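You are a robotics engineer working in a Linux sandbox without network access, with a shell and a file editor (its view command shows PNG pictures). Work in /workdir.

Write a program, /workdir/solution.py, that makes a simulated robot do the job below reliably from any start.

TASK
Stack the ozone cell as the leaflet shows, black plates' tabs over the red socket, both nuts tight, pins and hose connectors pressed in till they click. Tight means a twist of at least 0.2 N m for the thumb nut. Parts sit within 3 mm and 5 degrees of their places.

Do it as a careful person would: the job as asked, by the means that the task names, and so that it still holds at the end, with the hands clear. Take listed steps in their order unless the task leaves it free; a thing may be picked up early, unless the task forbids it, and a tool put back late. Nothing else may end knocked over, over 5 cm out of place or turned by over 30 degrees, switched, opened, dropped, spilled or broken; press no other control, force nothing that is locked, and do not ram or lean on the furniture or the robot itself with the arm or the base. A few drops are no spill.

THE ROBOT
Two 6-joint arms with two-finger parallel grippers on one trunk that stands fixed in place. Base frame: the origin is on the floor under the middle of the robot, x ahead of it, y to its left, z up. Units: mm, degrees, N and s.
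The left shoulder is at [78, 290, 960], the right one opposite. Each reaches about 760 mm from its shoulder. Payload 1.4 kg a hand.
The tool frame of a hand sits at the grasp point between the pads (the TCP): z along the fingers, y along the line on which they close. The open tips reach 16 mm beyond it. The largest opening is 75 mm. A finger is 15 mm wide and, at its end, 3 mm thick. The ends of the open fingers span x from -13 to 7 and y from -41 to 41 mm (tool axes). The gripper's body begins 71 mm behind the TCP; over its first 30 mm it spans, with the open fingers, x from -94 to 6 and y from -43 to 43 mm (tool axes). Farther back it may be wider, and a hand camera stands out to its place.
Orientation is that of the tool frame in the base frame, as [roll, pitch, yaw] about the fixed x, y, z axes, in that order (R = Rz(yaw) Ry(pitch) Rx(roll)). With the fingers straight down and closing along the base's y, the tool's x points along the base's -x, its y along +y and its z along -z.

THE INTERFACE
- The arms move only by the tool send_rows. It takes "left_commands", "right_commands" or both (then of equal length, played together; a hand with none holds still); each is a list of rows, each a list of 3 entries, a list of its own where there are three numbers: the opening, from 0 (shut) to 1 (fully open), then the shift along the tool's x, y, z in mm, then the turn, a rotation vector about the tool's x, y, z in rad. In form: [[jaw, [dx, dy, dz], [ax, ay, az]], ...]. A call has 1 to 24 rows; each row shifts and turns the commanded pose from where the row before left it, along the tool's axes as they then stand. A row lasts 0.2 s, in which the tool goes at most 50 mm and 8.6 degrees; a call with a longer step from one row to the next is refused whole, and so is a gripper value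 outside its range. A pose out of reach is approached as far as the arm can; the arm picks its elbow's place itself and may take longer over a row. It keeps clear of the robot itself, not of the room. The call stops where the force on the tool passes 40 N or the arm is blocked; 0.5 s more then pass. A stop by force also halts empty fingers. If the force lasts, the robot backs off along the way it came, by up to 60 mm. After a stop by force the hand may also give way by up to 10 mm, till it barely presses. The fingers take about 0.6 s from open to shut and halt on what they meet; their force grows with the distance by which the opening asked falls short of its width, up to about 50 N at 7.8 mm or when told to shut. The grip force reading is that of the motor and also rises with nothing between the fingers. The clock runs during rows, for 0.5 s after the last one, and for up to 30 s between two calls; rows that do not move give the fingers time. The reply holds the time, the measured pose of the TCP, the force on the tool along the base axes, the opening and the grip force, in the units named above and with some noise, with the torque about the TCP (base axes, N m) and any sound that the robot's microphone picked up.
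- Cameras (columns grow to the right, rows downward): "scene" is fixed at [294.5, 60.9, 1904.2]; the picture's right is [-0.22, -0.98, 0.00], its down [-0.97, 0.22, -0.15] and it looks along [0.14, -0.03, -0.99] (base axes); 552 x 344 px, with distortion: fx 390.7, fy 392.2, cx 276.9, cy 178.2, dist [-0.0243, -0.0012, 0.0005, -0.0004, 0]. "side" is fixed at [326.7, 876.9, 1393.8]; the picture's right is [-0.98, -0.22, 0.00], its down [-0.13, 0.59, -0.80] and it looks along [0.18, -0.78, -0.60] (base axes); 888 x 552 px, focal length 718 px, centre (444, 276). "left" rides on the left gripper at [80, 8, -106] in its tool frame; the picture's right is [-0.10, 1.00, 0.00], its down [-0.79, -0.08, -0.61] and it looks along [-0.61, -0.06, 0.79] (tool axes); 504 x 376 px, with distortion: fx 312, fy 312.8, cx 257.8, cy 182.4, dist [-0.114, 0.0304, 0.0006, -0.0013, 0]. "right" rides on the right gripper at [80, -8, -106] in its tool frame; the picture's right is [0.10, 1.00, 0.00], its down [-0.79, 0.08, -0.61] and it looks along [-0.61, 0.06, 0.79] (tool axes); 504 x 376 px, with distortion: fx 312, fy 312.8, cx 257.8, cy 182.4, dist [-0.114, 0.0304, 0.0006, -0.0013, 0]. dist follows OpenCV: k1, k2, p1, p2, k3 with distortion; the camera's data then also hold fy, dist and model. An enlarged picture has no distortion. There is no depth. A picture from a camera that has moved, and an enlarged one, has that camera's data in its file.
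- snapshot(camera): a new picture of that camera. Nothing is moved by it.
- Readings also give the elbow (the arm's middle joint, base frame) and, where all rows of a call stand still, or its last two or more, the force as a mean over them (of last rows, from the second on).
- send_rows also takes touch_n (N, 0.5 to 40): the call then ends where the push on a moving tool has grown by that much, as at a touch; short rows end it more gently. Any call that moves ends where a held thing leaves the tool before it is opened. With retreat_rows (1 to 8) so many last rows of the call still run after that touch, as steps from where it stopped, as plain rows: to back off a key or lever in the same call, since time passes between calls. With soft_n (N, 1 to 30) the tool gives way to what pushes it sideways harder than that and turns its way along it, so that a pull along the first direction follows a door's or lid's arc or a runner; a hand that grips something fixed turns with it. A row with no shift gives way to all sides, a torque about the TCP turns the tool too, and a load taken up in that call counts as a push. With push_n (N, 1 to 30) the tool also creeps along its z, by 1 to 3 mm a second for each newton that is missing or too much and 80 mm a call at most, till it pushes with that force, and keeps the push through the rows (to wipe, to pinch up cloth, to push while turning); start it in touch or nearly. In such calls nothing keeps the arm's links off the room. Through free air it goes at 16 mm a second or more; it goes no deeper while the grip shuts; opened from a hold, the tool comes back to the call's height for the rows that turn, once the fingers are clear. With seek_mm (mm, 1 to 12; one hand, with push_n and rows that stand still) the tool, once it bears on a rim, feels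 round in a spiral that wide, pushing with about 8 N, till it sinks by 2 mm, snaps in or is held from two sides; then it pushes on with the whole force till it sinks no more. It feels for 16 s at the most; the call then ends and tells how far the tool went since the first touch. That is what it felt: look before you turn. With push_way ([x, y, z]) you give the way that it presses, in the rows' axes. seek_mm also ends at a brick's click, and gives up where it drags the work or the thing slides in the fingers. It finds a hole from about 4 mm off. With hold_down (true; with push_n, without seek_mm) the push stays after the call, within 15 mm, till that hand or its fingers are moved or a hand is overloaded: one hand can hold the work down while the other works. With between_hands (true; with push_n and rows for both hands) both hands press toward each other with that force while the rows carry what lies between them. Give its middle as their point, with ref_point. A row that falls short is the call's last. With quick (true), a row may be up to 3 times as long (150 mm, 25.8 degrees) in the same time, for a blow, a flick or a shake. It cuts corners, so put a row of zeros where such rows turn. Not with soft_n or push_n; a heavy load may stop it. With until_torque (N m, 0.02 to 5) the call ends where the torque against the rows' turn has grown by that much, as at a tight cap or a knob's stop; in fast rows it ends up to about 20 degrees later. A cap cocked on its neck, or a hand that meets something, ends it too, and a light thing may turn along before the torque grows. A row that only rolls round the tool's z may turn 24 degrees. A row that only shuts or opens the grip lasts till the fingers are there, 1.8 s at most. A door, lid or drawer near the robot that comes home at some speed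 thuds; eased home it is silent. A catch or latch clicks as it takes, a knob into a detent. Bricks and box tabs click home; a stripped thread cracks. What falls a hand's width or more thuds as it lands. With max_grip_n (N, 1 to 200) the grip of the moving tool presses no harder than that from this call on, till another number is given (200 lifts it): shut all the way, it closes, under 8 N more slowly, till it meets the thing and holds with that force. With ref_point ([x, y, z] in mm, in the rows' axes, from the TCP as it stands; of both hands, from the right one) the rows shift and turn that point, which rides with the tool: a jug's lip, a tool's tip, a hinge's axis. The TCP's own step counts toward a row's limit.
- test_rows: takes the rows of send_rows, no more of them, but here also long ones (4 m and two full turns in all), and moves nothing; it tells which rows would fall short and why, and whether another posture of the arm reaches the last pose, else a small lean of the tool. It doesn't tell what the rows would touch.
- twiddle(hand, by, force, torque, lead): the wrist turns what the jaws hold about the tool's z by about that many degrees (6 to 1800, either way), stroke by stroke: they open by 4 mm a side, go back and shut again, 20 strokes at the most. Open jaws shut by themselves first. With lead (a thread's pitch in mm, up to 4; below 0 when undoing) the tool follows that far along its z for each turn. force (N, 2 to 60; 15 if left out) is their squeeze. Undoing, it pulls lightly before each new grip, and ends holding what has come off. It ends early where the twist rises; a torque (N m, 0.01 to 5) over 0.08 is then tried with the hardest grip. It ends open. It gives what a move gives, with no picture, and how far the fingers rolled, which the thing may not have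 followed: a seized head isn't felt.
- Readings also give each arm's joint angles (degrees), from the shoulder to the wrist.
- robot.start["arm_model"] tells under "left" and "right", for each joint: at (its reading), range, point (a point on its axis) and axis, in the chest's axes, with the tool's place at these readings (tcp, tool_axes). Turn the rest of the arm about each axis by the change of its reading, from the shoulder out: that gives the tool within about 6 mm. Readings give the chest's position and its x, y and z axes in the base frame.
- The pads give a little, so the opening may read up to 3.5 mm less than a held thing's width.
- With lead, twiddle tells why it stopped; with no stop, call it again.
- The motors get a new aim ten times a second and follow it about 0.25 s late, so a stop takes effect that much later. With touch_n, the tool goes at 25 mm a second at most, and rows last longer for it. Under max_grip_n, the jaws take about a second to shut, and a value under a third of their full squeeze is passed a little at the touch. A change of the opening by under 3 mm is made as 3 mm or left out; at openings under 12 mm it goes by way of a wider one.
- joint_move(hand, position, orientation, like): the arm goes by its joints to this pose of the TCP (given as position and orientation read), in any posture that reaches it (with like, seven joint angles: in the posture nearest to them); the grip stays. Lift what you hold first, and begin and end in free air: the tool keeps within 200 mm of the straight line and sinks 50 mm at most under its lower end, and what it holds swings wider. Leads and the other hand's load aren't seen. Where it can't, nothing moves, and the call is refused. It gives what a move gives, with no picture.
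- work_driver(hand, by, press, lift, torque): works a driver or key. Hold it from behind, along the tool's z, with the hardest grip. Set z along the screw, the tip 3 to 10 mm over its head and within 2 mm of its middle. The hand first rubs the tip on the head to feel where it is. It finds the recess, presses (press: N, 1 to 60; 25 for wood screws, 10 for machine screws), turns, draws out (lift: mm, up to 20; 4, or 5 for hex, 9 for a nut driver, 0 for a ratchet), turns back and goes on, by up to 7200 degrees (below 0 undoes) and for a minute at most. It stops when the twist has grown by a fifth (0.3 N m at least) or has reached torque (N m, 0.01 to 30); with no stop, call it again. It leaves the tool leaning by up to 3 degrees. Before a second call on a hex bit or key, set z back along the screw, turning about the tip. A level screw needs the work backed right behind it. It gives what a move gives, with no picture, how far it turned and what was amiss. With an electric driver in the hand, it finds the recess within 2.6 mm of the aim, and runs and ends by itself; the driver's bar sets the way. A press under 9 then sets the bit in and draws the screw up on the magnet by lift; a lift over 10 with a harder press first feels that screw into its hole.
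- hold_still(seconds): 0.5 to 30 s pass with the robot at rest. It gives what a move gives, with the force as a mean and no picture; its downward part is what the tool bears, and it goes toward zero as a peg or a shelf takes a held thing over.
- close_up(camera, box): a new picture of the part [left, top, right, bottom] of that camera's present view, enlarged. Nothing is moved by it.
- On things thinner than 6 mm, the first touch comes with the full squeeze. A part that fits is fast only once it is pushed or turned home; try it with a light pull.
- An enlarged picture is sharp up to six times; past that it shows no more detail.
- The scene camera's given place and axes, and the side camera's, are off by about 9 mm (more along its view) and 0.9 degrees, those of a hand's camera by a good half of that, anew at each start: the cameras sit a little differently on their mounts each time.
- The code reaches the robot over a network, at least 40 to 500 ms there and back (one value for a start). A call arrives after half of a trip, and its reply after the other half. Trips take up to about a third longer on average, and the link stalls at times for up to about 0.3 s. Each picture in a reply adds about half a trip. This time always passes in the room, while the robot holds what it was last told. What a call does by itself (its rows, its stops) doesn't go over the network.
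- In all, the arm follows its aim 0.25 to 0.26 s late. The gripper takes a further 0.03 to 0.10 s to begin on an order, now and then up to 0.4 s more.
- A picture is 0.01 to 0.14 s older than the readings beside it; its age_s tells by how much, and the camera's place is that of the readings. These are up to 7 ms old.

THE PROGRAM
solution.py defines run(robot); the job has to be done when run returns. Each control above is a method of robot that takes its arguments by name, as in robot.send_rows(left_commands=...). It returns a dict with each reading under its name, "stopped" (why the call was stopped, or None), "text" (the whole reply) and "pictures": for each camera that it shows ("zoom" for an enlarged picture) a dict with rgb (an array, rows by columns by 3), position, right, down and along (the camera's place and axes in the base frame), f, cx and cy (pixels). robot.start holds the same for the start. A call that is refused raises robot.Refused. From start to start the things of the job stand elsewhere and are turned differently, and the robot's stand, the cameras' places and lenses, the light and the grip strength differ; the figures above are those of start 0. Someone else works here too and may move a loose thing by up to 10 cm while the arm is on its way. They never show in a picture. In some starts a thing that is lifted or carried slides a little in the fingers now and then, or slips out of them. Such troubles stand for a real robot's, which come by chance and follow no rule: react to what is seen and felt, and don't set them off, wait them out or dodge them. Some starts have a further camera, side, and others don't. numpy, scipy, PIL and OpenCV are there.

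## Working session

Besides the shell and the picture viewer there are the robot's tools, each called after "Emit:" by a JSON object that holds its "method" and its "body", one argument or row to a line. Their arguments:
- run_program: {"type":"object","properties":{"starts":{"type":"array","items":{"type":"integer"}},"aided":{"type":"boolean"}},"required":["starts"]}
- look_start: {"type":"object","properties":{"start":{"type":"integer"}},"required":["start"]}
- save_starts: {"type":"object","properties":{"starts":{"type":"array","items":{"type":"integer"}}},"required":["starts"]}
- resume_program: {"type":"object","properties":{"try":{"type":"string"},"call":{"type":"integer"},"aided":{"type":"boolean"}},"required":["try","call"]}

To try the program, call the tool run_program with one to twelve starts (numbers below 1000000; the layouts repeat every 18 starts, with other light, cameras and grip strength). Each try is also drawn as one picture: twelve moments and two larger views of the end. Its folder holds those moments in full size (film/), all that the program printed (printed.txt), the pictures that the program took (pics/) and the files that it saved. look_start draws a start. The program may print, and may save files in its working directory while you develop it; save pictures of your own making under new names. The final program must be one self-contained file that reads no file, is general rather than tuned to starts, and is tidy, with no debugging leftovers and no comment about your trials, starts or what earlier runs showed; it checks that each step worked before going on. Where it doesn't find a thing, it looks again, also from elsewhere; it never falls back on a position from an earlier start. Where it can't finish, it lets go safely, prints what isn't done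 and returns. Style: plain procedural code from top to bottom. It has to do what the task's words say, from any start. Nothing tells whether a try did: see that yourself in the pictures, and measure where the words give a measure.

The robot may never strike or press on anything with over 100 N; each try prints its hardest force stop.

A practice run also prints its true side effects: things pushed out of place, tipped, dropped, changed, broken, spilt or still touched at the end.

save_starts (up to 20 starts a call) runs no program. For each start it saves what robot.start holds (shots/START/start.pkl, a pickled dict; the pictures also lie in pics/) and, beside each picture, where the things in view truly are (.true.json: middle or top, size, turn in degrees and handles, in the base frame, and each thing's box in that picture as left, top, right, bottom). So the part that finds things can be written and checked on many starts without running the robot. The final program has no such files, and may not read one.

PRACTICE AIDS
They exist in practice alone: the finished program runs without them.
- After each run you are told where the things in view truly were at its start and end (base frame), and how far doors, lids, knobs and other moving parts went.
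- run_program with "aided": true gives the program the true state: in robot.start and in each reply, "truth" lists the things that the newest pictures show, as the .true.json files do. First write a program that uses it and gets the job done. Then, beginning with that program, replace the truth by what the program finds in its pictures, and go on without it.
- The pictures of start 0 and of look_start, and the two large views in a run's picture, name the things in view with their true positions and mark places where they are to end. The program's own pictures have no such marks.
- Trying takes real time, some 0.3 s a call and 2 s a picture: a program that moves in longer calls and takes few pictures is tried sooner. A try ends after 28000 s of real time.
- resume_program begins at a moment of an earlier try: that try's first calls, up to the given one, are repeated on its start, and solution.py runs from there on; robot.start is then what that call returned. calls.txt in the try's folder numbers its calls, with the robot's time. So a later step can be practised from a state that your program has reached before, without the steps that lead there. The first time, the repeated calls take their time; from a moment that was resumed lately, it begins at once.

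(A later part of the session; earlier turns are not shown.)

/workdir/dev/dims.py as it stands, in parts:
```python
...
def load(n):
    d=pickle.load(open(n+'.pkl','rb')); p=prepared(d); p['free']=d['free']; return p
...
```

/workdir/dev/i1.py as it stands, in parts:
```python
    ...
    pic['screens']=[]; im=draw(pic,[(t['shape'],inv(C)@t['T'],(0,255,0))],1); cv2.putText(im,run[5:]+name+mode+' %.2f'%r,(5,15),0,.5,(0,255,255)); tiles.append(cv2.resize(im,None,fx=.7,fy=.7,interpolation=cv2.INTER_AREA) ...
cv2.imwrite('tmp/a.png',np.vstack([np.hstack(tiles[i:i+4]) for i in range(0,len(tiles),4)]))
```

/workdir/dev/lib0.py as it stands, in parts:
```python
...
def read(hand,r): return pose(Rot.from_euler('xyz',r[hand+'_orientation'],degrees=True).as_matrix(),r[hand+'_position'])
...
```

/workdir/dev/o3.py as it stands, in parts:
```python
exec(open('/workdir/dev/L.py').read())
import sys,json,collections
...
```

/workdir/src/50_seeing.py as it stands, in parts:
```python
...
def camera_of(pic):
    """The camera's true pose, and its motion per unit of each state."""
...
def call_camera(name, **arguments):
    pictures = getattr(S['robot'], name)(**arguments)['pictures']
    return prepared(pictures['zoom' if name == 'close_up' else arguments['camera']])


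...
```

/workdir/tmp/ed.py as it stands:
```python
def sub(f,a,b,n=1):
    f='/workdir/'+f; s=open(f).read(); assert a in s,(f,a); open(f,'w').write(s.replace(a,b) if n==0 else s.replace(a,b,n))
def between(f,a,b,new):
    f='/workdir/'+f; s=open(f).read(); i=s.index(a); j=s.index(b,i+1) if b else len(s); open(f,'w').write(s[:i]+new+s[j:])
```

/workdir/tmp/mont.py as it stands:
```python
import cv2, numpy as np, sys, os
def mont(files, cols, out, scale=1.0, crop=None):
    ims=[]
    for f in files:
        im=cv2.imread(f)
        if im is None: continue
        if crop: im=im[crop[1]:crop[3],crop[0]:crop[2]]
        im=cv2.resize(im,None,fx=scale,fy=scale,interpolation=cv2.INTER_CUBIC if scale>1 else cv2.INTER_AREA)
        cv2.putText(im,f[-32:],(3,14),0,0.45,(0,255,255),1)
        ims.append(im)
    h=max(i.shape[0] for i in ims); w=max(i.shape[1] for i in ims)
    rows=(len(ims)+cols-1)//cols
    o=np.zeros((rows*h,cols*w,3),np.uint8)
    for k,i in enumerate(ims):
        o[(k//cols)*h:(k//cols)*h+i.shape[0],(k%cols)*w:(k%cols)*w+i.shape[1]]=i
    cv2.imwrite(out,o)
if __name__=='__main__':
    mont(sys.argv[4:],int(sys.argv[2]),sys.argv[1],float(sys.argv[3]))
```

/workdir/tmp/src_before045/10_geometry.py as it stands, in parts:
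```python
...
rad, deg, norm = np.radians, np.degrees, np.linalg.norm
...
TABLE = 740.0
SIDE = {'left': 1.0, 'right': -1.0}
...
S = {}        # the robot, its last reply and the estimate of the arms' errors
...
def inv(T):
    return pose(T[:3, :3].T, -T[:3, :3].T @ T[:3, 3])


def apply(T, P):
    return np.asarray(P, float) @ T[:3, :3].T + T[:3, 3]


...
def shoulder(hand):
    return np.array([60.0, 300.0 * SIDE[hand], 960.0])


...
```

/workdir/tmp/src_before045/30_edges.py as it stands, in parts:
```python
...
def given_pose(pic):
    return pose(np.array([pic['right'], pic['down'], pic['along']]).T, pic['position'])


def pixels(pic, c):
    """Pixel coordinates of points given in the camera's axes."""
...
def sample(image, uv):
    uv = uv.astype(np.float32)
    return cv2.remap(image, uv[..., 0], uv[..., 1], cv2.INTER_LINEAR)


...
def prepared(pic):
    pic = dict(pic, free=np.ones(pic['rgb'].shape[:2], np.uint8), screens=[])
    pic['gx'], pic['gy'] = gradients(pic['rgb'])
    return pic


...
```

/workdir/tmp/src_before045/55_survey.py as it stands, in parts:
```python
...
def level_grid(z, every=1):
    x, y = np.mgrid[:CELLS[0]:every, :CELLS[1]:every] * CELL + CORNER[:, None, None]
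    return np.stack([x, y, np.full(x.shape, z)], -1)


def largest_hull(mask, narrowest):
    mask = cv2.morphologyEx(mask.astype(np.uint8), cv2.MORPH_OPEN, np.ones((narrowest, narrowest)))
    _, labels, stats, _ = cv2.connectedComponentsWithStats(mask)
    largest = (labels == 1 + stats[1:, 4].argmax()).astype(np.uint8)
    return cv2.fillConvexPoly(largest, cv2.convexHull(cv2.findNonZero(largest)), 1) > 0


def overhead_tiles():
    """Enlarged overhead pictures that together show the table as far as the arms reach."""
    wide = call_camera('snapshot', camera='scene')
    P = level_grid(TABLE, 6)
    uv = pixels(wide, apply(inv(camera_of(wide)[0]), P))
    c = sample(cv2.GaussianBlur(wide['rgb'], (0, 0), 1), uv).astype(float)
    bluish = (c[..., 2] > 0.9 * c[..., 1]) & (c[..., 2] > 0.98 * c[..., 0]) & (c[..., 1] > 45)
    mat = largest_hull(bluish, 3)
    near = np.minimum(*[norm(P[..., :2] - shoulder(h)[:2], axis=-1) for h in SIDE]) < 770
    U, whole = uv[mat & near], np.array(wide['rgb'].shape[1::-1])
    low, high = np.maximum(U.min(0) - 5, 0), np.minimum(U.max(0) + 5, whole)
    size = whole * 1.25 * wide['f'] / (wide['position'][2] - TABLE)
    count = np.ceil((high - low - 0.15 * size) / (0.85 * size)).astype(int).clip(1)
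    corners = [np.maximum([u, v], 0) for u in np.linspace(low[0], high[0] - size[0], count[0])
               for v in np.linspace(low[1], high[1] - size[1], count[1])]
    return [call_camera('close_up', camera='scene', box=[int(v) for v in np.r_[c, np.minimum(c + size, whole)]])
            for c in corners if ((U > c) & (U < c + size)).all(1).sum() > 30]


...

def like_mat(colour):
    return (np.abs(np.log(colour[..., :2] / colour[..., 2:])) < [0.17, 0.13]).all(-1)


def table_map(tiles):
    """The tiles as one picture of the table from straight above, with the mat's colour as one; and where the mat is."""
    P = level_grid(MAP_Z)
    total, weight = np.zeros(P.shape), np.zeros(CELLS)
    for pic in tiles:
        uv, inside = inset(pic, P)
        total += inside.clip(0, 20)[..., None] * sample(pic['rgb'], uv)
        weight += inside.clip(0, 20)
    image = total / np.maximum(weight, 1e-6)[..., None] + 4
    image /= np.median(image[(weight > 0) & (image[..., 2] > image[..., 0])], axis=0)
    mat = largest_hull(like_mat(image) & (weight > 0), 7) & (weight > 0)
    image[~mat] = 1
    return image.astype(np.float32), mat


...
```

```bash
cd /workdir; for s in 74 76; do echo == $s; tail -4 runs/045_start$s/log.txt | cut -c1-900; done; for s in 75 77 78 79 82 83 84 87 88; do echo $s $(grep -c "left True" runs/045_start$s/log.txt) $(grep -c "heard: snap" runs/045_start$s/log.txt) $(grep -c "pop" runs/045_start$s/log.txt) $(tail -1 runs/045_start$s/log.txt | cut -c1-60); done; cat runs/045_start*/log.txt | grep -E "REFUSED|BODY| anew |TEXT" | grep -v "snap\|torque grew" | cut -c1-140
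```

```text
== 74
1 aim left [1.3 0.9 2.6 -0.1 0.3 -0. ]
5 aim right [1.2 1. 2.3 -0.3 0.3 -0. ]
8 CK exc clock 13.3 real 15
== 76
1166 at [-16.9 -1.1 85.9] tilt[-0.3 0.5] F[-3.5 2.5 1.1]
1173 anew 10 3.71
1174 EXC ^^^^^^^ File "solution.py", line 637, in rise play(hand, [q + (top - q) * min(k / n, 1) for k in range(1, n + 3)]) ~~~~^^^^^^^^^^^^^^^^^^^^^^^^^^^^^^^^^^^^^^^^^^^^^^^^^^^^^^^^^^^^^^^^ File "solution.py", line 582, in play send(hand, rows[i:i + 24], **options) ~~~~^^^^^^^^^^^^^^^^^^^^^^^^^^^^^^^^^ File "solution.py", line 586, in send reply = call('send_rows', **{hand + '_commands': rows}, **options) File "solution.py", line 2709, in call if D['n']>D.get('limit',1300) or time.time()-D['t0']>D.get('real',5000): raise RuntimeError('limit') ^^^^^^^^^^^^^^^^^^^^^^^^^^^ RuntimeError: limit
1174 CK exc clock 2654.6 real 3304
75 4 4 0 1116 aim left [1.2 0.1 0.3 -0.1 0.1 0.1]
77 4 4 0 1123 aim right [-2.6 1.5 3.1 -0.4 -0. -0.3]
78 4 4 0 1113 aim left [-1.5 -0.9 2.1 0.4 -0. 0.1]
79 4 4 0 1187 aim left [0.4 -0.5 -0.4 0. 0. 0. ]
82 4 4 0 1093 aim left [0.5 -1.4 1.1 0.3 0. -0. ]
83 4 4 0 1030 aim right [-3.6 0.6 1.5 -0.2 -0.1 -0.4]
84 4 4 0 1149 aim left [0.1 -1.1 1.2 0. 0. 0. ]
87 4 4 0 1097 aim left [-0. 0.2 -1.2 -0.1 -0.1 -0. ]
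88 4 4 0 925 aim left [0.5 0.5 1.5 -0.1 0.1 -0. ]
285 TEXT stopped in row 5 (left hand): the held thing left the tool; the commanded pose is now the measured one
821 TEXT stopped in row 5 (right hand): the arm was blocked (hand on something outside); the commanded pose is now the measured one
1092 anew 3 0.17
1138 anew 7 3.17
1173 anew 10 3.71
1013 TEXT stopped in row 5 (right hand): the arm was blocked; the commanded pose is now the measured one
1038 anew 3 0.09
1066 TEXT stopped in row 5 (right hand): the arm was blocked (hand on something outside); the commanded pose is now the measured one
780 TEXT stopped in row 5 (right hand): the arm was blocked (hand on something outside); the commanded pose is now the measured one
1039 TEXT stopped in row 5 (right hand): the arm was blocked (hand on something outside); the commanded pose is now the measured one
777 TEXT stopped in row 5 (right hand): the arm was blocked (hand on something outside); the commanded pose is now the measured one
781 TEXT stopped in row 5 (right hand): the arm was blocked (hand on something outside); the commanded pose is now the measured one
785 TEXT stopped in row 5 (right hand): the arm was blocked (hand on something outside); the commanded pose is now the measured one
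794 TEXT stopped in row 5 (right hand): the arm was blocked (hand on something outside); the commanded pose is now the measured one
803 TEXT stopped in row 5 (right hand): the arm was blocked (hand on something outside); the commanded pose is now the measured one
807 TEXT stopped in row 5 (right hand): the arm was blocked (hand on something outside); the commanded pose is now the measured one
811 TEXT stopped in row 5 (right hand): the arm was blocked (hand on something outside); the commanded pose is now the measured one
815 TEXT stopped in row 5 (right hand): the arm was blocked (hand on something outside); the commanded pose is now the measured one
824 TEXT stopped in row 5 (right hand): the arm was blocked (hand on something outside); the commanded pose is now the measured one
828 TEXT stopped in row 5 (right hand): the arm was blocked (hand on something outside); the commanded pose is now the measured one
832 TEXT stopped in row 5 (right hand): the arm was blocked; the commanded pose is now the measured one
```

```bash
cd /workdir && awk '/CK 15/{f=1} f' runs/045_start76/log.txt | grep -vE "^[0-9]+ (near|base)" | grep -vE "push [1-9]" | cut -c1-160 | head -70
```

```text
879 CK 15 clock 1948.2 real 2095
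887 inspect connector (0.61 0.39 0.55 0.34 0.17 0.18) [273.2 -2.9 747.9] [-1. 0.2 0. ] <p887>
894 inspect connector (0.00 0.00 -0.06 -0.06 0.52 0.43) [463.2 -256. 750.6] [0.8 -0.5 -0. ] <p894>
894 move connector [463.2 -256. 750.6] r[w16 41/-15>45/0 d0]@330,74,748
899 look connector (0.83 308 2.09) [463.1 -257.5 749.7] <p899>
902 down 3.45 [0.6 1.1 3.4] (-2.10 0.50 5.80)
902 TROUBLE the fingers do not get down beside the connector
904 aim left [0.7 0. 1.8 -0.1 0.2 0.1]
907 aim right [4.5 0.2 2.1 0.2 0.4 -0.4]
916 move connector [463.1 -257.5 749.7] r[w16 43/-15>45/0 d0]@330,74,748
921 look connector (0.84 297 0.54) [463.2 -257.7 749.5] <p921>
925 down 3.65 [-0.6 0.8 3.6] (-3.50 0.50 6.90)
925 TROUBLE the fingers do not get down beside the connector
927 aim left [1. 0.1 2.2 0. 0.3 -0. ]
930 aim right [4.3 0.3 2.4 0.1 0.2 -0.3]
940 move connector [463.2 -257.7 749.5] r[w16 30/0>30/0 d0]@330,-15,748
946 look connector (0.73 339 0.38) [463.2 -257.6 749.3] <p946>
949 down 0.16 [-2.7 -0.4 0.2] (-0.30 -0.90 2.70)
956 held connector (0.71 0.71) 435 [0.2 -0.1 -0.4 -0.3 0.3 -0.3] 14.4
961 move connector [328.8 -16.3 748. ] l[w16 50/0>-40/0 d0]
971 look connector (0.61 254 2.32) [327. -18.6 747.9] <p971>
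975 down 0.59 [-1.4 2.2 0.6] (-0.40 0.50 0.50)
984 held connector (0.55 0.55) 328 [0. 0.1 0.3 0.3 -0.3 0.2] 14.0
985 over [21.1 1.5 103.8] tilt[-0.3 -0.2] F[0.3 0.7 0.6] 
988 land 0 0.00 0.00 0.26 [21.1 0.3 73.8] tilt[0. -0.1] F[-0.9 0.4 1. ] 14.0
992 push 0 [20.3 -0.4 73.5] tilt[0.4 0.1] F[0.5 0.2 0.4]
994 held connector (0.57 0.57) 305 [-0. 0. 0.1 0.1 -0.4 0.1] 14.0
994 at [20.2 0.1 75.3] tilt[0.6 -0.1] F[0.5 0.2 0.4]
998 land 1 -0.25 -0.25 0.34 [20.5 -0.6 74.2] tilt[0.1 0.4] F[0.1 0.1 1.1] 14.0
1002 push 0 [20. -0.5 67. ] tilt[0.7 0.5] F[0. 2.1 2.7]
1006 TEXT heard: snap
1007 push 0 [18.7 -0.1 61.7] tilt[0. 0.4] F[0.3 0.8 1.7]
1009 left True [451. 161. 804.7] 
1009 CK 16 clock 2278.4 real 2755
1009 move connector [273.3 -3. 748. ] r[w16 -35/0>-35/0 d0]@320,23,748
1018 look connector (0.58 363 1.62) [272.6 -2.9 748. ] <p1018>
1021 down 0.21 [-1.5 -0.5 0.2] (-0.60 -0.70 1.00)
1028 held connector (0.74 0.74) 444 [0.9 0.1 -0.5 0.1 -0.2 -0.1] 14.4
1034 move connector [319.4 25.6 748. ] r[w16 45/0>-45/0 d0]
1039 look connector (0.57 263 6.35) [325.1 28. 747.8] <p1039>
1043 down 0.33 [-1.8 -0.8 0.3] (-0.50 -0.60 1.40)
1052 held connector (0.47 0.51) 319 [1.3 -0.1 -2.9 -1.5 8.2 -0.7] 14.0
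1053 over [-20.5 0.6 106. ] tilt[0.7 0.6] F[0.8 -0.3 -0.7] 
1058 land 0 0.00 0.00 0.31 [-19.1 -2.1 82.2] tilt[0.2 1.6] F[-1.6 2.6 3.5] 14.0
1062 push 0 [-20.1 -3.1 82.9] tilt[0.3 0.4] F[-1.7 1.6 0.7]
1064 held connector (0.48 0.49) 306 [0.3 -0.1 -0.5 -0.2 0.3 -0.2] 14.0
1064 at [-18.5 -1.1 84. ] tilt[0.5 0.5] F[-1.7 1.6 0.7]
1071 land 1 0.00 0.00 0.20 [-18.2 -1.4 82.9] tilt[-0.4 1.4] F[-1. 2.3 5.6] 14.0
1075 push 0 [-18.3 -1.1 83.9] tilt[0.1 0.4] F[-1.9 1.4 2.1]
1075 at [-18.3 -1.1 83.9] tilt[0.1 0.4] F[-1.9 1.4 2.1]
1078 land 2 0.00 0.00 0.10 [-19.1 -2. 82.6] tilt[-0.3 1.3] F[0.2 1.8 4.5] 14.0
1082 push 0 [-19.7 -2.6 83.6] tilt[-0.2 0.1] F[0.2 0. 3.5]
1082 at [-19.7 -2.6 83.6] tilt[-0.2 0.1] F[0.2 0. 3.5]
1085 land 3 0.00 0.25 0.17 [-18.2 -0.8 82.6] tilt[0.1 2.2] F[-1.7 0.9 4.8] 14.0
1089 push 0 [-18.2 -1. 83.9] tilt[-0.2 1. ] F[-0.5 1.1 2.3]
1091 held connector (0.49 0.49) 306 [0.1 -0. -0.2 -0.1 0. -0.1] 14.0
1091 at [-18.2 -0.9 84.3] tilt[-0. 1.1] F[-0.5 1.1 2.3]
1092 anew 3 0.17
1094 aim right [-3.3 1. 2.6 -0.3 -0.1 -0.2]
1099 held connector (0.52 0.52) 307 [0.3 -0. -0.5 -0.2 0.1 -0.1] 14.0
1104 land 4 0.00 0.00 0.35 [-19. -2.5 83.8] tilt[0.1 2.4] F[0.4 0.3 5.1] 14.0
1108 push 0 [-19.6 -3. 84.9] tilt[0.1 0.5] F[-0.4 1.2 1.3]
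1108 at [-19.6 -3. 84.9] tilt[0.1 0.5] F[-0.4 1.2 1.3]
1113 land 5 0.00 0.00 0.38 [-18. -1. 83.5] tilt[-0.1 1.3] F[-1.5 1.3 6.3] 14.0
1117 push 0 [-17.8 -0.6 84.7] tilt[-0.1 0.4] F[1.3 0.3 3.4]
1117 at [-17.8 -0.6 84.7] tilt[-0.1 0.4] F[1.3 0.3 3.4]
1125 land 6 0.00 0.25 1.78 [-19.4 -2.6 82.9] tilt[-0.1 1.7] F[-0.9 1.9 6.7] 14.0
1129 push 0 [-19.9 -3.5 83.8] tilt[0.1 0.5] F[-0.1 1. 4. ]
1131 held connector (0.52 0.52) 301 [0.2 0. -0.2 -0. 0.2 -0. ] 14.0
1131 at [-18.2 -1.8 85.1] tilt[0.2 0.7] F[-0.1 1. 4. ]
```

```bash
cd /workdir && ls runs/045_start76/film | tail -3; python3 tmp/mont.py tmp/b.png 3 0.62 runs/045_start76/p887.jpg runs/045_start76/p1018.jpg runs/045_start76/p1028.jpg runs/045_start76/p1039.jpg runs/045_start76/p1052.jpg runs/045_start76/p1064.jpg runs/045_start76/p1063.jpg runs/045_start76/p1099.jpg runs/045_start76/p984.jpg; ls runs/045_start74/pics; awk '/CK 15/{f=1} f' runs/045_start76/log.txt | grep -E "land|anew" | tail -6 | cut -c1-120
```

```text
09_2037s.png
10_2328s.png
11_2655s.png
000_left.json
000_left.png
000_right.json
000_right.png
000_scene.json
000_scene.png
000_side.json
000_side.png
010_scene.json
010_scene.png
1113 land 5 0.00 0.00 0.38 [-18. -1. 83.5] tilt[-0.1 1.3] F[-1.5 1.3 6.3] 14.0
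1125 land 6 0.00 0.25 1.78 [-19.4 -2.6 82.9] tilt[-0.1 1.7] F[-0.9 1.9 6.7] 14.0
1138 anew 7 3.17
1149 land 8 0.00 0.25 0.14 [-18.6 -1.9 84.8] tilt[0.1 2.1] F[-3.2 1.9 4.5] 14.0
1160 land 9 0.00 0.25 0.54 [-18.1 -1.6 84. ] tilt[0.1 2.1] F[0.9 2.1 6.3] 14.0
1173 anew 10 3.71
```

View /workdir/tmp/b.png

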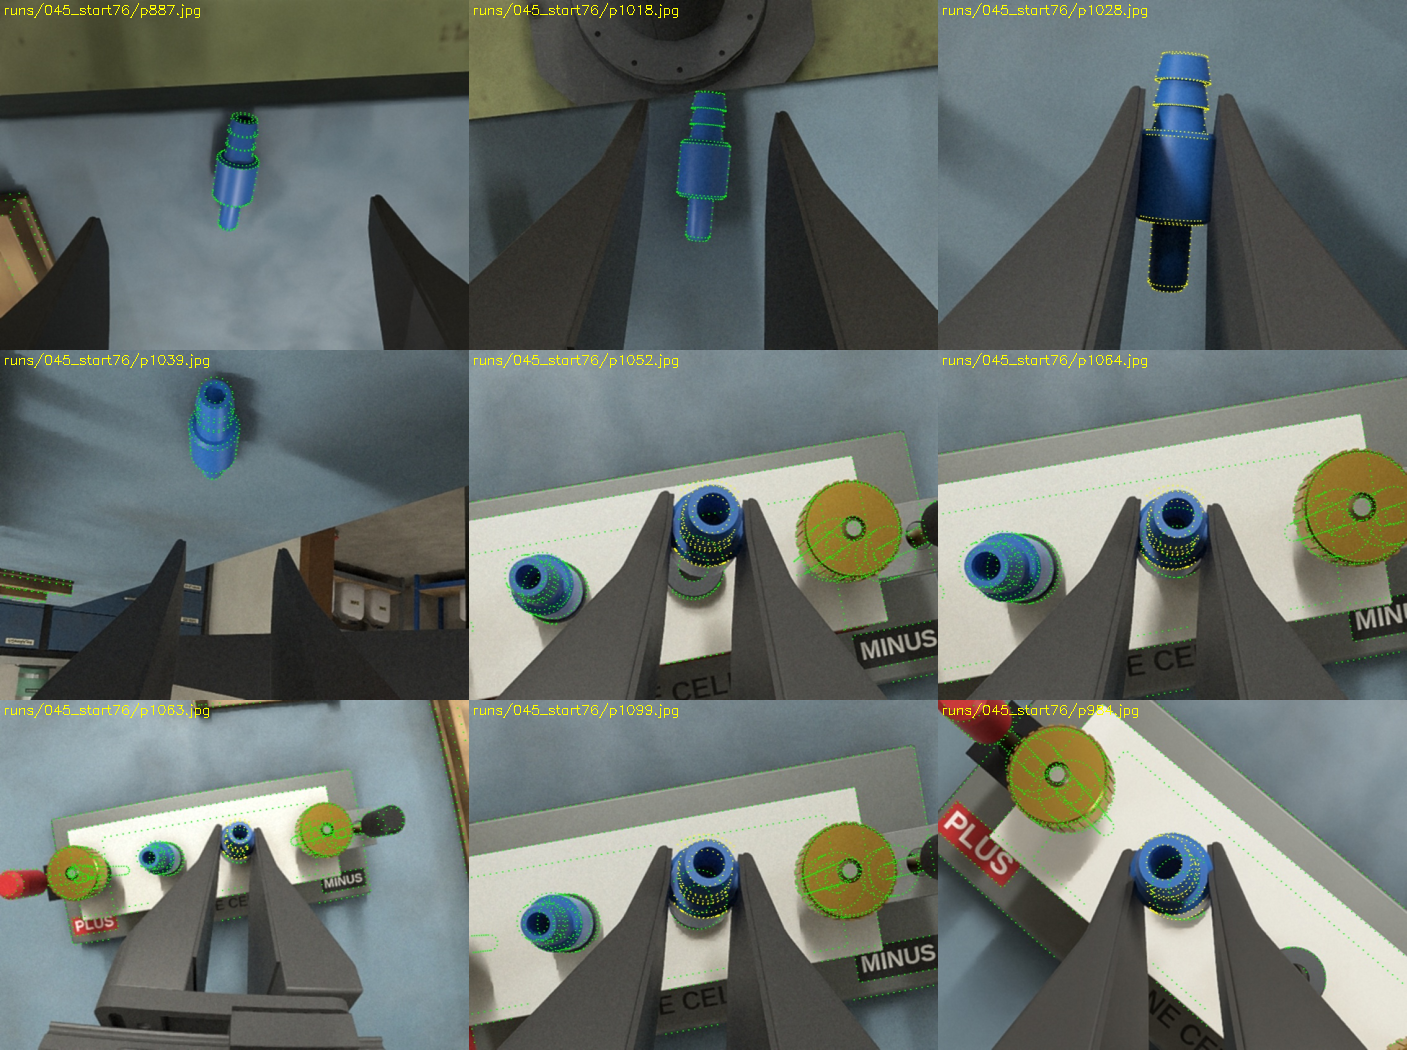

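View /workdir/runs/045_start74/pics/010_scene.png

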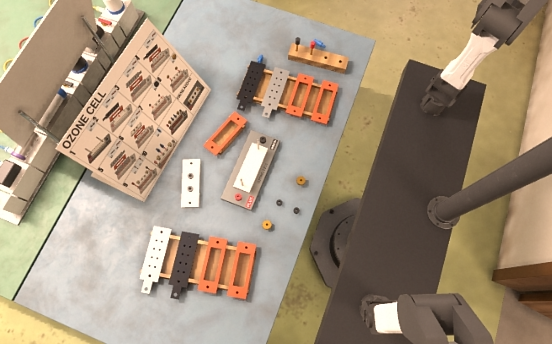

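```bash
cd /workdir && ls runs/045_start73/pics | grep scene.png | tr '\n' ' '; python3 - <<'EOF'
import glob,cv2,numpy as np,json
fs=[f for f in sorted(glob.glob('runs/045_start73/pics/*scene.png'))][:5]
ims=[cv2.imread(f) for f in fs[1:5]]
ims=[cv2.resize(i,(690,430)) for i in ims]
cv2.imwrite('tmp/b.png',np.vstack([np.hstack(ims[:2]),np.hstack(ims[2:4])])); print(fs)
EOF
ls runs/045_start73/pics | head -40 | tr '\n' ' '
```

```text
000_scene.png 009_scene.png 020_scene.png 031_scene.png 332_scene.png 343_scene.png 354_scene.png 365_scene.png 376_scene.png ['runs/045_start73/pics/000_scene.png', 'runs/045_start73/pics/009_scene.png', 'runs/045_start73/pics/020_scene.png', 'runs/045_start73/pics/031_scene.png', 'runs/045_start73/pics/332_scene.png']
000_left.json 000_left.png 000_right.json 000_right.png 000_scene.json 000_scene.png 000_side.json 000_side.png 009_scene.json 009_scene.png 010_zoom.json 010_zoom.png 011_zoom.json 011_zoom.png 012_zoom.json 012_zoom.png 013_zoom.json 013_zoom.png 020_scene.json 020_scene.png 021_zoom.json 021_zoom.png 022_zoom.json 022_zoom.png 023_zoom.json 023_zoom.png 024_zoom.json 024_zoom.png 031_scene.json 031_scene.png 032_zoom.json 032_zoom.png 033_zoom.json 033_zoom.png 034_zoom.json 034_zoom.png 035_zoom.json 035_zoom.png 042_left.json 042_left.png 
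```

View /workdir/tmp/b.png

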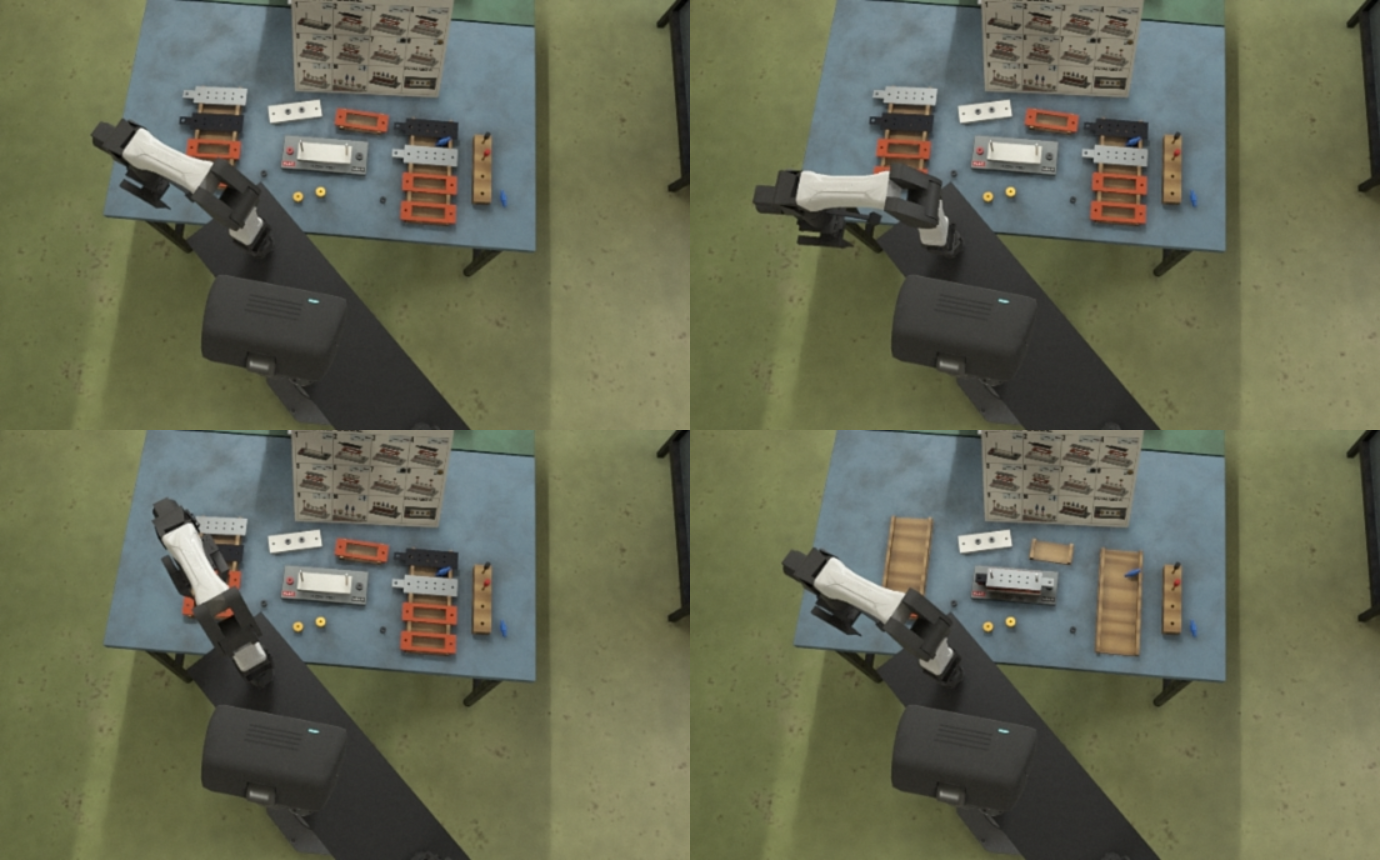

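```bash
cd /workdir && cat dev/o3.py | head -30; cat runs/045_start74/pics/010_scene.json; cat > dev/k1.py <<'EOF'
exec(open('/workdir/dev/L.py').read())
import json,os
np.set_printoptions(precision=2)
def loadpic(f):
    d=json.load(open(f[:-3]+'json')); d['rgb']=cv2.imread(f)[:,:,::-1].copy(); return prepared(d)
S.update(x=np.zeros(6),P=np.eye(6))
tiles=[]
for run in sorted(glob.glob('runs/0[34][0-9]_start*')):
    fs=sorted(glob.glob(run+'/pics/*scene.png'))
    if len(fs)<2 or int(run[5:8])<38: continue
    wide=loadpic(fs[1]); P=level_grid(TABLE,6); uv=pixels(wide,apply(inv(given_pose(wide)),P))
    c=sample(cv2.GaussianBlur(wide['rgb'],(0,0),1),uv)+4.0
    near=np.minimum(*[norm(P[...,:2]-shoulder(h)[:2],axis=-1) for h in SIDE])<770
    col=mat_colour(c[near&(P[...,0]>200)]); mat=largest_hull(like_mat(c/col)&(c[...,1]>0.4*col[1]),3)
    old=largest_hull((c[...,2]-4>0.9*(c[...,1]-4))&(c[...,2]-4>0.98*(c[...,0]-4))&(c[...,1]>49),3)
    print(run[5:],col,(mat&near).sum(),(old&near).sum(),end=' | ' if len(tiles)%2==0 else '\n')
    im=c.clip(0,255).astype(np.uint8)[:,:,::-1].copy(); cv2.drawContours(im,cv2.findContours(mat.astype(np.uint8),0,1)[0],-1,(0,0,255),1); im=im[::-1,::-1].copy(); cv2.putText(im,run[5:8]+run[14:],(2,10),0,.35,(0,255,255)); tiles.append(im)
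tiles+=[tiles[0]*0]*(-len(tiles)%7)
cv2.imwrite('tmp/a.png',np.vstack([np.hstack(tiles[i:i+7]) for i in range(0,len(tiles),7)]))
EOF
cat > tmp/e.py <<'EOF'
import sys; sys.path.insert(0,'tmp')
from ed import *
SV='src/55_survey.py'
between(SV,"def overhead_tiles","    U, whole",'''def mat_colour(colours):
    """The mat is the bluest of the large surfaces ahead of the robot."""
    colours = colours[colours[:, 1] > 0.6 * np.median(colours[:, 1])]
    tint = colours[:, 2] ** 2 / colours[:, 0] / colours[:, 1]
    return np.median(colours[tint > np.percentile(tint, 70)], axis=0)


def like_mat(colour):
    return (np.abs(np.log(colour[..., :2] / colour[..., 2:])) < [0.17, 0.13]).all(-1)


def overhead_tiles():
    """Enlarged overhead pictures that together show the table as far as the arms reach."""
    wide = call_camera('snapshot', camera='scene')
    P = level_grid(TABLE, 6)
    uv = pixels(wide, apply(inv(camera_of(wide)[0]), P))
    colour = sample(cv2.GaussianBlur(wide['rgb'], (0, 0), 1), uv) + 4.0
    near = np.minimum(*[norm(P[..., :2] - shoulder(h)[:2], axis=-1) for h in SIDE]) < 770
    S['mat colour'] = mat_colour(colour[near & (P[..., 0] > 200)])
    colour /= S['mat colour']
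    mat = largest_hull(like_mat(colour) & (colour[..., 1] > 0.4), 3)
''')
sub(SV,'''def like_mat(colour):
    return (np.abs(np.log(colour[..., :2] / colour[..., 2:])) < [0.17, 0.13]).all(-1)


def table_map''','def table_map')
sub(SV,"image /= np.median(image[(weight > 0) & (image[..., 2] > image[..., 0])], axis=0)","image /= np.median(image[(weight > 0) & like_mat(image / S['mat colour'])], axis=0)")
EOF
python3 tmp/e.py; python3 dev/k1.py
```

```text
exec(open('/workdir/dev/L.py').read())
import sys,json,collections
SS=[int(a) for a in sys.argv[1:]] or list(range(18))
def truth(s):
    th={}
    for f in sorted(glob.glob(f'shots/{s}/pics/*.true.json')):
        for t in json.load(open(f))['things']: th[(t['name'],tuple(t['centre']))]=t
    return list(th.values())
def load_survey(s):
    d=pickle.load(open(sorted(glob.glob(f'runs/*_start{s}/survey*.pkl'))[-1],'rb'))
    S.clear(); THINGS.clear(); S.update(x=np.zeros(0),P=np.zeros((0,0))); new_slot(np.r_[8,8,12,rad([.8,.8,.8])])
    tiles=[prepared(t) for t in d['tiles']]; S['eye']=camera_of(tiles[0])[0][:3,3]; return tiles
if __name__=='__main__':
  for s in SS:
    tiles=load_survey(s); t0=time.time(); im=table_map(tiles); F=find_all(im)
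    c=collections.Counter(k for k,_ in F)
    print(s,'%.1fs'%(time.time()-t0),{k:c[k] for k in list(NEEDED)+['rack','small rack','holder'] if c[k]!=dict(NEEDED,rack=2,holder=1,**{'small rack':1})[k]})
    print('    ',' '.join('%s %.2f'%(k,v) for v,k,_ in sorted(S.pop('rounds',[]),key=lambda r:(r[1],-r[0]))))
    o=np.ascontiguousarray((im*[90,110,125]).clip(0,255).astype(np.uint8)[:,:,::-1])
    for k,T in F:
        p=cells_of(T[:3,3]).astype(int); q=cells_of(apply(T,[0,0,47] if k=='connector' else [40,0,0] if k not in('nut','bush') else [0,0,0])).astype(int)
        cv2.line(o,tuple(map(int,p)),tuple(map(int,q)),(0,255,0)); cv2.putText(o,k,tuple(map(int,p)),0,.4,(0,255,255))
    cv2.imwrite(f'tmp/z{s:02d}.png',o[150:600,130:1050])
{"position": [298.3, 371.5, 1855.5], "right": [-0.9377, -0.3474, 0.0], "down": [-0.3299, 0.8904, -0.3137], "along": [0.109, -0.2942, -0.9495], "f": 381.1, "cx": 276.9, "cy": 178.2, "fy": 382.6, "dist": [-0.0243, -0.0012, 0.0005, -0.0004, 0], "model": "radial", "age_s": 0.118}038_start10 [143. 160. 169.] 7235 7299 | 038_start12 [138. 161. 175.] 7804 7804
038_start14 [167. 184. 193.] 7454 7455 | 038_start17 [129. 150. 153.] 8210 8212
038_start2 [160. 180. 193.] 7855 7862 | 038_start3 [147. 173. 192.] 7955 8003
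038_start5 [132. 144. 146.] 7211 7147 | 038_start7 [142. 159. 166.] 8071 8076
038_start8 [114. 131. 135.] 8320 8322 | 039_start10 [143. 160. 169.] 7235 7299
039_start11 [121. 135. 143.] 8125 8129 | 039_start2 [160. 180. 193.] 7855 7862
039_start4 [105. 120. 129.] 8506 8528 | 039_start8 [114. 131. 135.] 8320 8322
040_start18 [130. 143. 146.] 7158 7145 | 040_start19 [150. 165. 175.] 8024 8034
040_start21 [129. 152. 158.] 7732 7772 | 040_start23 [127. 145. 156.] 6961 6987
040_start24 [129. 144. 150.] 8009 8010 | 040_start25 [132. 152. 161.] 7785 7829
040_start27 [152. 178. 184.] 7748 7823 | 040_start30 [131. 147. 157.] 7738 7739
040_start31 [100. 114. 122.] 7935 8030 | 040_start33 [157. 167. 177.] 7804 7805
041_start36 [143. 165. 173.] 7105 7175 | 041_start37 [146. 163. 172.] 8435 8813
041_start39 [157. 172. 179.] 8112 8111 | 041_start41 [131. 159. 175.] 7238 7319
041_start43 [133. 146. 148.] 7995 7993 | 041_start48 [112. 122. 127.] 7786 7740
042_start54 [143. 152. 157.] 7011 6930 | 042_start55 [115. 129. 133.] 8169 8169
042_start56 [161. 176. 188.] 7529 7532 | 042_start58 [147. 170. 186.] 8702 8769
042_start61 [178. 197. 199.] 7914 7914 | 042_start62 [130. 152. 160.] 8352 8885
042_start63 [132. 148. 157.] 8107 8107 | 042_start65 [173. 197. 215.] 8186 8300
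042_start66 [131. 147. 162.] 8005 8011 | 042_start67 [143. 162. 166.] 7643 7643
042_start68 [118. 137. 142.] 7611 7651 | 042_start71 [129. 144. 152.] 7870 7883
045_start73 [108. 124. 131.] 7207 7263 | 045_start74 [192. 190. 185.] 7511 0
045_start75 [132. 143. 148.] 8099 8093 | 045_start76 [145. 159. 164.] 8478 8478
045_start77 [147. 161. 167.] 6871 6869 | 045_start78 [118. 141. 157.] 7967 8068
045_start79 [123. 133. 136.] 7310 7253 | 045_start82 [112. 124. 128.] 7514 7514
045_start83 [122. 136. 147.] 8579 8587 | 045_start84 [154. 174. 182.] 7699 7705
045_start87 [152. 169. 177.] 7983 7983 | 045_start88 [143. 163. 176.] 8614 8621
```

```bash
cd /workdir && ls && cat build.sh && wc -l src/* && cat src/80_job.py
```

```text
__pycache__
build.sh
dev
pics
runs
shots
solution.py
src
start0
tmp
#!/bin/bash
# ./build.sh            -> final program
# ./build.sh dev/x.py   -> library + debugging hooks + test main
cd /workdir
if [ -z "$1" ]; then python3 - <<'P'
import glob
open('solution.py','w').write('\n\n'.join(open(f).read().strip('\n')+'\n' for f in sorted(glob.glob('src/*.py'))))
P
else (for f in src/*.py; do cat $f; echo; echo; done; cat dev/debug.py; for f in "$@"; do cat $f; done) > solution.py; fi
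python3 -m py_compile solution.py
   167 src/10_geometry.py
   146 src/20_models.py
   142 src/30_edges.py
   215 src/40_motion.py
   348 src/50_seeing.py
   361 src/55_survey.py
   381 src/60_planning.py
   337 src/70_handling.py
   263 src/75_fitting.py
    82 src/77_plugs.py
   217 src/80_job.py
  2659 total
# ---------------------------------------------------------------- the job

STEPS = ([(kind, 0) for kind in ['gasket', 'black plate', 'gasket', 'grey plate'] * 2 + ['gasket', 'end plate']]
         + [('bush', 1), ('bush', -1), ('nut', 1), ('nut', -1), ('red pin', 1), ('black pin', -1),
            ('connector', 1), ('connector', -1)])


def level_for(step):
    return BED_Z + sum(THICK.get(kind, 0) for kind, _ in STEPS[:step])


def goal_for(kind, step):
    """Where the next part of this kind is to go, from this step on."""
    step = min((k for k in range(len(STEPS)) if STEPS[k][0] == kind), key=lambda k: (k < step, k))
    return goal_of(*STEPS[step], level_for(step))


def neighbours(thing):
    """The loose parts round a thing, the nearest first."""
    parts = [(norm(middle_of(t['kind'], t['T']) - middle_of(thing['kind'], thing['T'])), t)
             for t in things(*FLAT, *PLUGS, 'nut', 'bush', state='loose') if t is not thing]
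    return [t for distance, t in sorted(parts, key=lambda p: p[0]) if distance < 150]


def heights_over(other, thing):
    """How high those points of another part are that lie over or under a flat part."""
    x, y, z = apply(inv(thing['T']) @ other['T'], points_of(other['shape'], 4)).T
    return z[(np.abs(x) < 75) & (np.abs(y) < 26) & (thing['kind'] in FLAT)]


def move_aside(other, thing, step):
    cost, move = plan(other, goal_for(other['kind'], step), away=thing['T'][:3, 3])
    return cost, other, move


def first_move(thing, step):
    """Cost, part and move with which to begin on a part; what lies on it or in its way goes first."""
    near = neighbours(thing)
    for other in near:
        over = heights_over(other, thing)
        if len(over) and other['doubtful']:
            return -1000.0, other, None
        if len(over) and over.min() > -1.5:
            return move_aside(other, thing, step)
    cost, move = best_move(thing, goal_for(thing['kind'], step))
    for other in near[:3] * bool(np.isinf(cost)):
        other['state'] = 'lost'
        cost, move = best_move(thing, goal_for(thing['kind'], step))
        other['state'] = 'loose'
        if np.isfinite(cost):
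            aside = move_aside(other, thing, step)
            return (cost + aside[0], *aside[1:]) if np.isfinite(aside[0]) else (cost + 1000, thing, move)
    return cost, thing, move


def choose(step):
    """Which part to move next for a step, and how. One that lies in front of the next plate goes first."""
    kind = STEPS[step][0]
    following = [k for k, _ in STEPS[step + 1:] if k in FLAT[1:3]][:1] if kind in FLAT else []
    options = []
    for thing in things(kind, state='loose'):
        cost, moved, move = first_move(thing, step)
        in_front = any(norm((t['T'] - thing['T'])[:2, 3]) < 100 for t in things(*following, state='loose'))
        options.append((cost - 400 * in_front - 500 * (thing is S.get('in work')), thing, moved, move))
    if not options or np.isinf(min(o[0] for o in options)):
        raise Trouble(f'no {kind} can be reached')
    _, S['in work'], moved, move = min(options, key=lambda o: o[0])
    return moved, move


def carry_out(thing, move):
    dbg('move', thing['kind'], thing['T'][:3, 3], move=(thing, move))
    thing['failed'].append(move)
    if 'hook' in move:
        drag(thing, move)
    elif take(thing, move):
        lift(move['hand'])
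        if not move['final']:
            lay_down(move)
        else:
            (plug_in if thing['kind'] in PLUGS else onto_the_thread if thing['kind'] == 'nut' else over_the_studs)(move)
    thing['failed'].pop()


def in_place(thing, place):
    T = inv(place) @ thing['T']
    return norm(T[:2, 3]) < 3 and abs(T[2, 3]) < (12 if thing['kind'] in PLUGS else 4) and T[2, 2] > 0.97


def bring(step):
    """Bring a part to its place, by way of other places where one grip does not do."""
    kind = STEPS[step][0]
    for _ in range(9):
        place = goal_for(kind, step)['T']
        for thing in [t for t in things(kind, state='loose') if t['doubtful']]:
            if inspect(thing, place) and in_place(thing, place):
                thing['state'] = 'standing' if kind in PLUGS else 'set'
                return
        thing, move = choose(step)
        if thing['doubtful']:
            inspect(thing)
            continue
        carry_out(thing, move)
        if thing['state'] != 'loose':
            return
    raise Trouble(f'the {kind} does not get to its place')


def shut_off(thing):
    """Whether a part could hardly be taken once the stack is built."""
    maps, grips = height_maps(thing, True), grips_for(thing['kind'])
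    spots = [spot_at(shifted(thing['T'], base_pose()[:3, 1] * d), 12) for d in (-8, 8)]
    return any(all(np.isinf(rate(hand, thing['kind'], grips, spot, maps, True)[0]).all() for hand in SIDE) for spot in spots)


def fetch_from_behind():
    """Lay those parts elsewhere that the stack would shut off."""
    for thing in things('end plate', 'bush', 'nut', 'connector', state='loose'):
        if norm((thing['T'] - base_pose())[:2, 3]) < 260 and shut_off(thing):
            if thing['doubtful'] and not inspect(thing):
                continue
            cost, _, move = move_aside(thing, thing, 0)
            if np.isfinite(cost):
                carry_out(thing, move)


def do_step(step):
    """Do what is left of a step."""
    kind = STEPS[step][0]
    if len(things(kind, state='set') + things(kind, state='standing')) <= [k for k, _ in STEPS[:step]].count(kind):
        bring(step)
    for nut in sorted(things('nut', state='set'), key=lambda t: -t['T'][2, 3]) * (kind == 'nut'):
        screw_down(nut)
    for plug in things(kind, state='standing'):
        press_home(plug, goal_for(kind, step))


def get_clear(hand):
    """Take a hand up from the work, and put down what it still holds."""
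    arm = ARM[hand]
    thing = arm['held']
    if thing is not None and width(hand) < 0.7 * thing['across']:
        thing.update(T=tool(hand) @ thing['grip'], state='lost')
        arm['held'] = None
    elif thing is not None and thing['kind'] in PLUGS and (S['snapped'] or 'stands' in thing['move']):
        leave_plug(thing['move'])
    if arm['held'] is None and arm['jaw'] == 0 and width(hand) > 4:
        jaws(hand, width(hand) + 10)
    arm.update(trim=np.zeros(6), push=np.zeros(6), adrift=True)
    if not parked(hand):
        rise(hand, 60)
    if arm['held'] is not None:
        put_aside(hand)


def recover(count):
    """After a mishap: get the hands clear and look at everything again."""
    for hand in SIDE:
        for _ in range(3):
            try:
                get_clear(hand)
                break
            except Trouble as trouble:
                dbg('TROUBLE clearing', trouble)
    survey(110 if count % 2 else 135)
    # What does not show from above is looked for from close by, where it was last.
    for thing in [t for t in THINGS if t['state'] == 'lost']:
        thing.update(T=min(thing['T'], settled(thing, thing['T']), key=lambda T: T[2, 3]), state='loose', doubtful=True)


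def attempt(action, *arguments):
    """Do something, and start it anew after each mishap, a few times over and less choosy each time."""
    for count in range(6):
        S['ease'] = 0.7 * max(count - 1, 0)
        try:
            if count:
                recover(count)
            return action(*arguments)
        except Trouble as trouble:
            print('Trying again:', trouble)
            dbg('TROUBLE', trouble)
    raise Trouble('too many mishaps in a row')


def missing():
    return [kind for kind, count in NEEDED.items() if sum(t['state'] != 'lost' for t in things(kind)) < count]


def look_round():
    for swing in (110, 135, 80):
        if missing():
            survey(swing)
    if not things('base') or not things('rack'):
        raise Trouble('the cell base and the racks are not found')
    for hand in SIDE:
        if not ARM[hand]['learnt']:
            learn_arm(hand)


def run(robot):
    begin(robot)
    done = 0
    try:
        attempt(look_round)
        attempt(fetch_from_behind)
        for step in range(len(STEPS)):
            S['snapped'] = False
            attempt(do_step, step)
            done += 1
    except (Trouble, robot.Refused) as trouble:
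        print(f'Stopped: {trouble}. Not done:', ', '.join(kind for kind, _ in STEPS[done:]))
    for hand in SIDE:
        try:
            get_clear(hand)
            park(hand)
        except (Trouble, robot.Refused) as trouble:
            print(f'The {hand} hand is not clear:', trouble)
```

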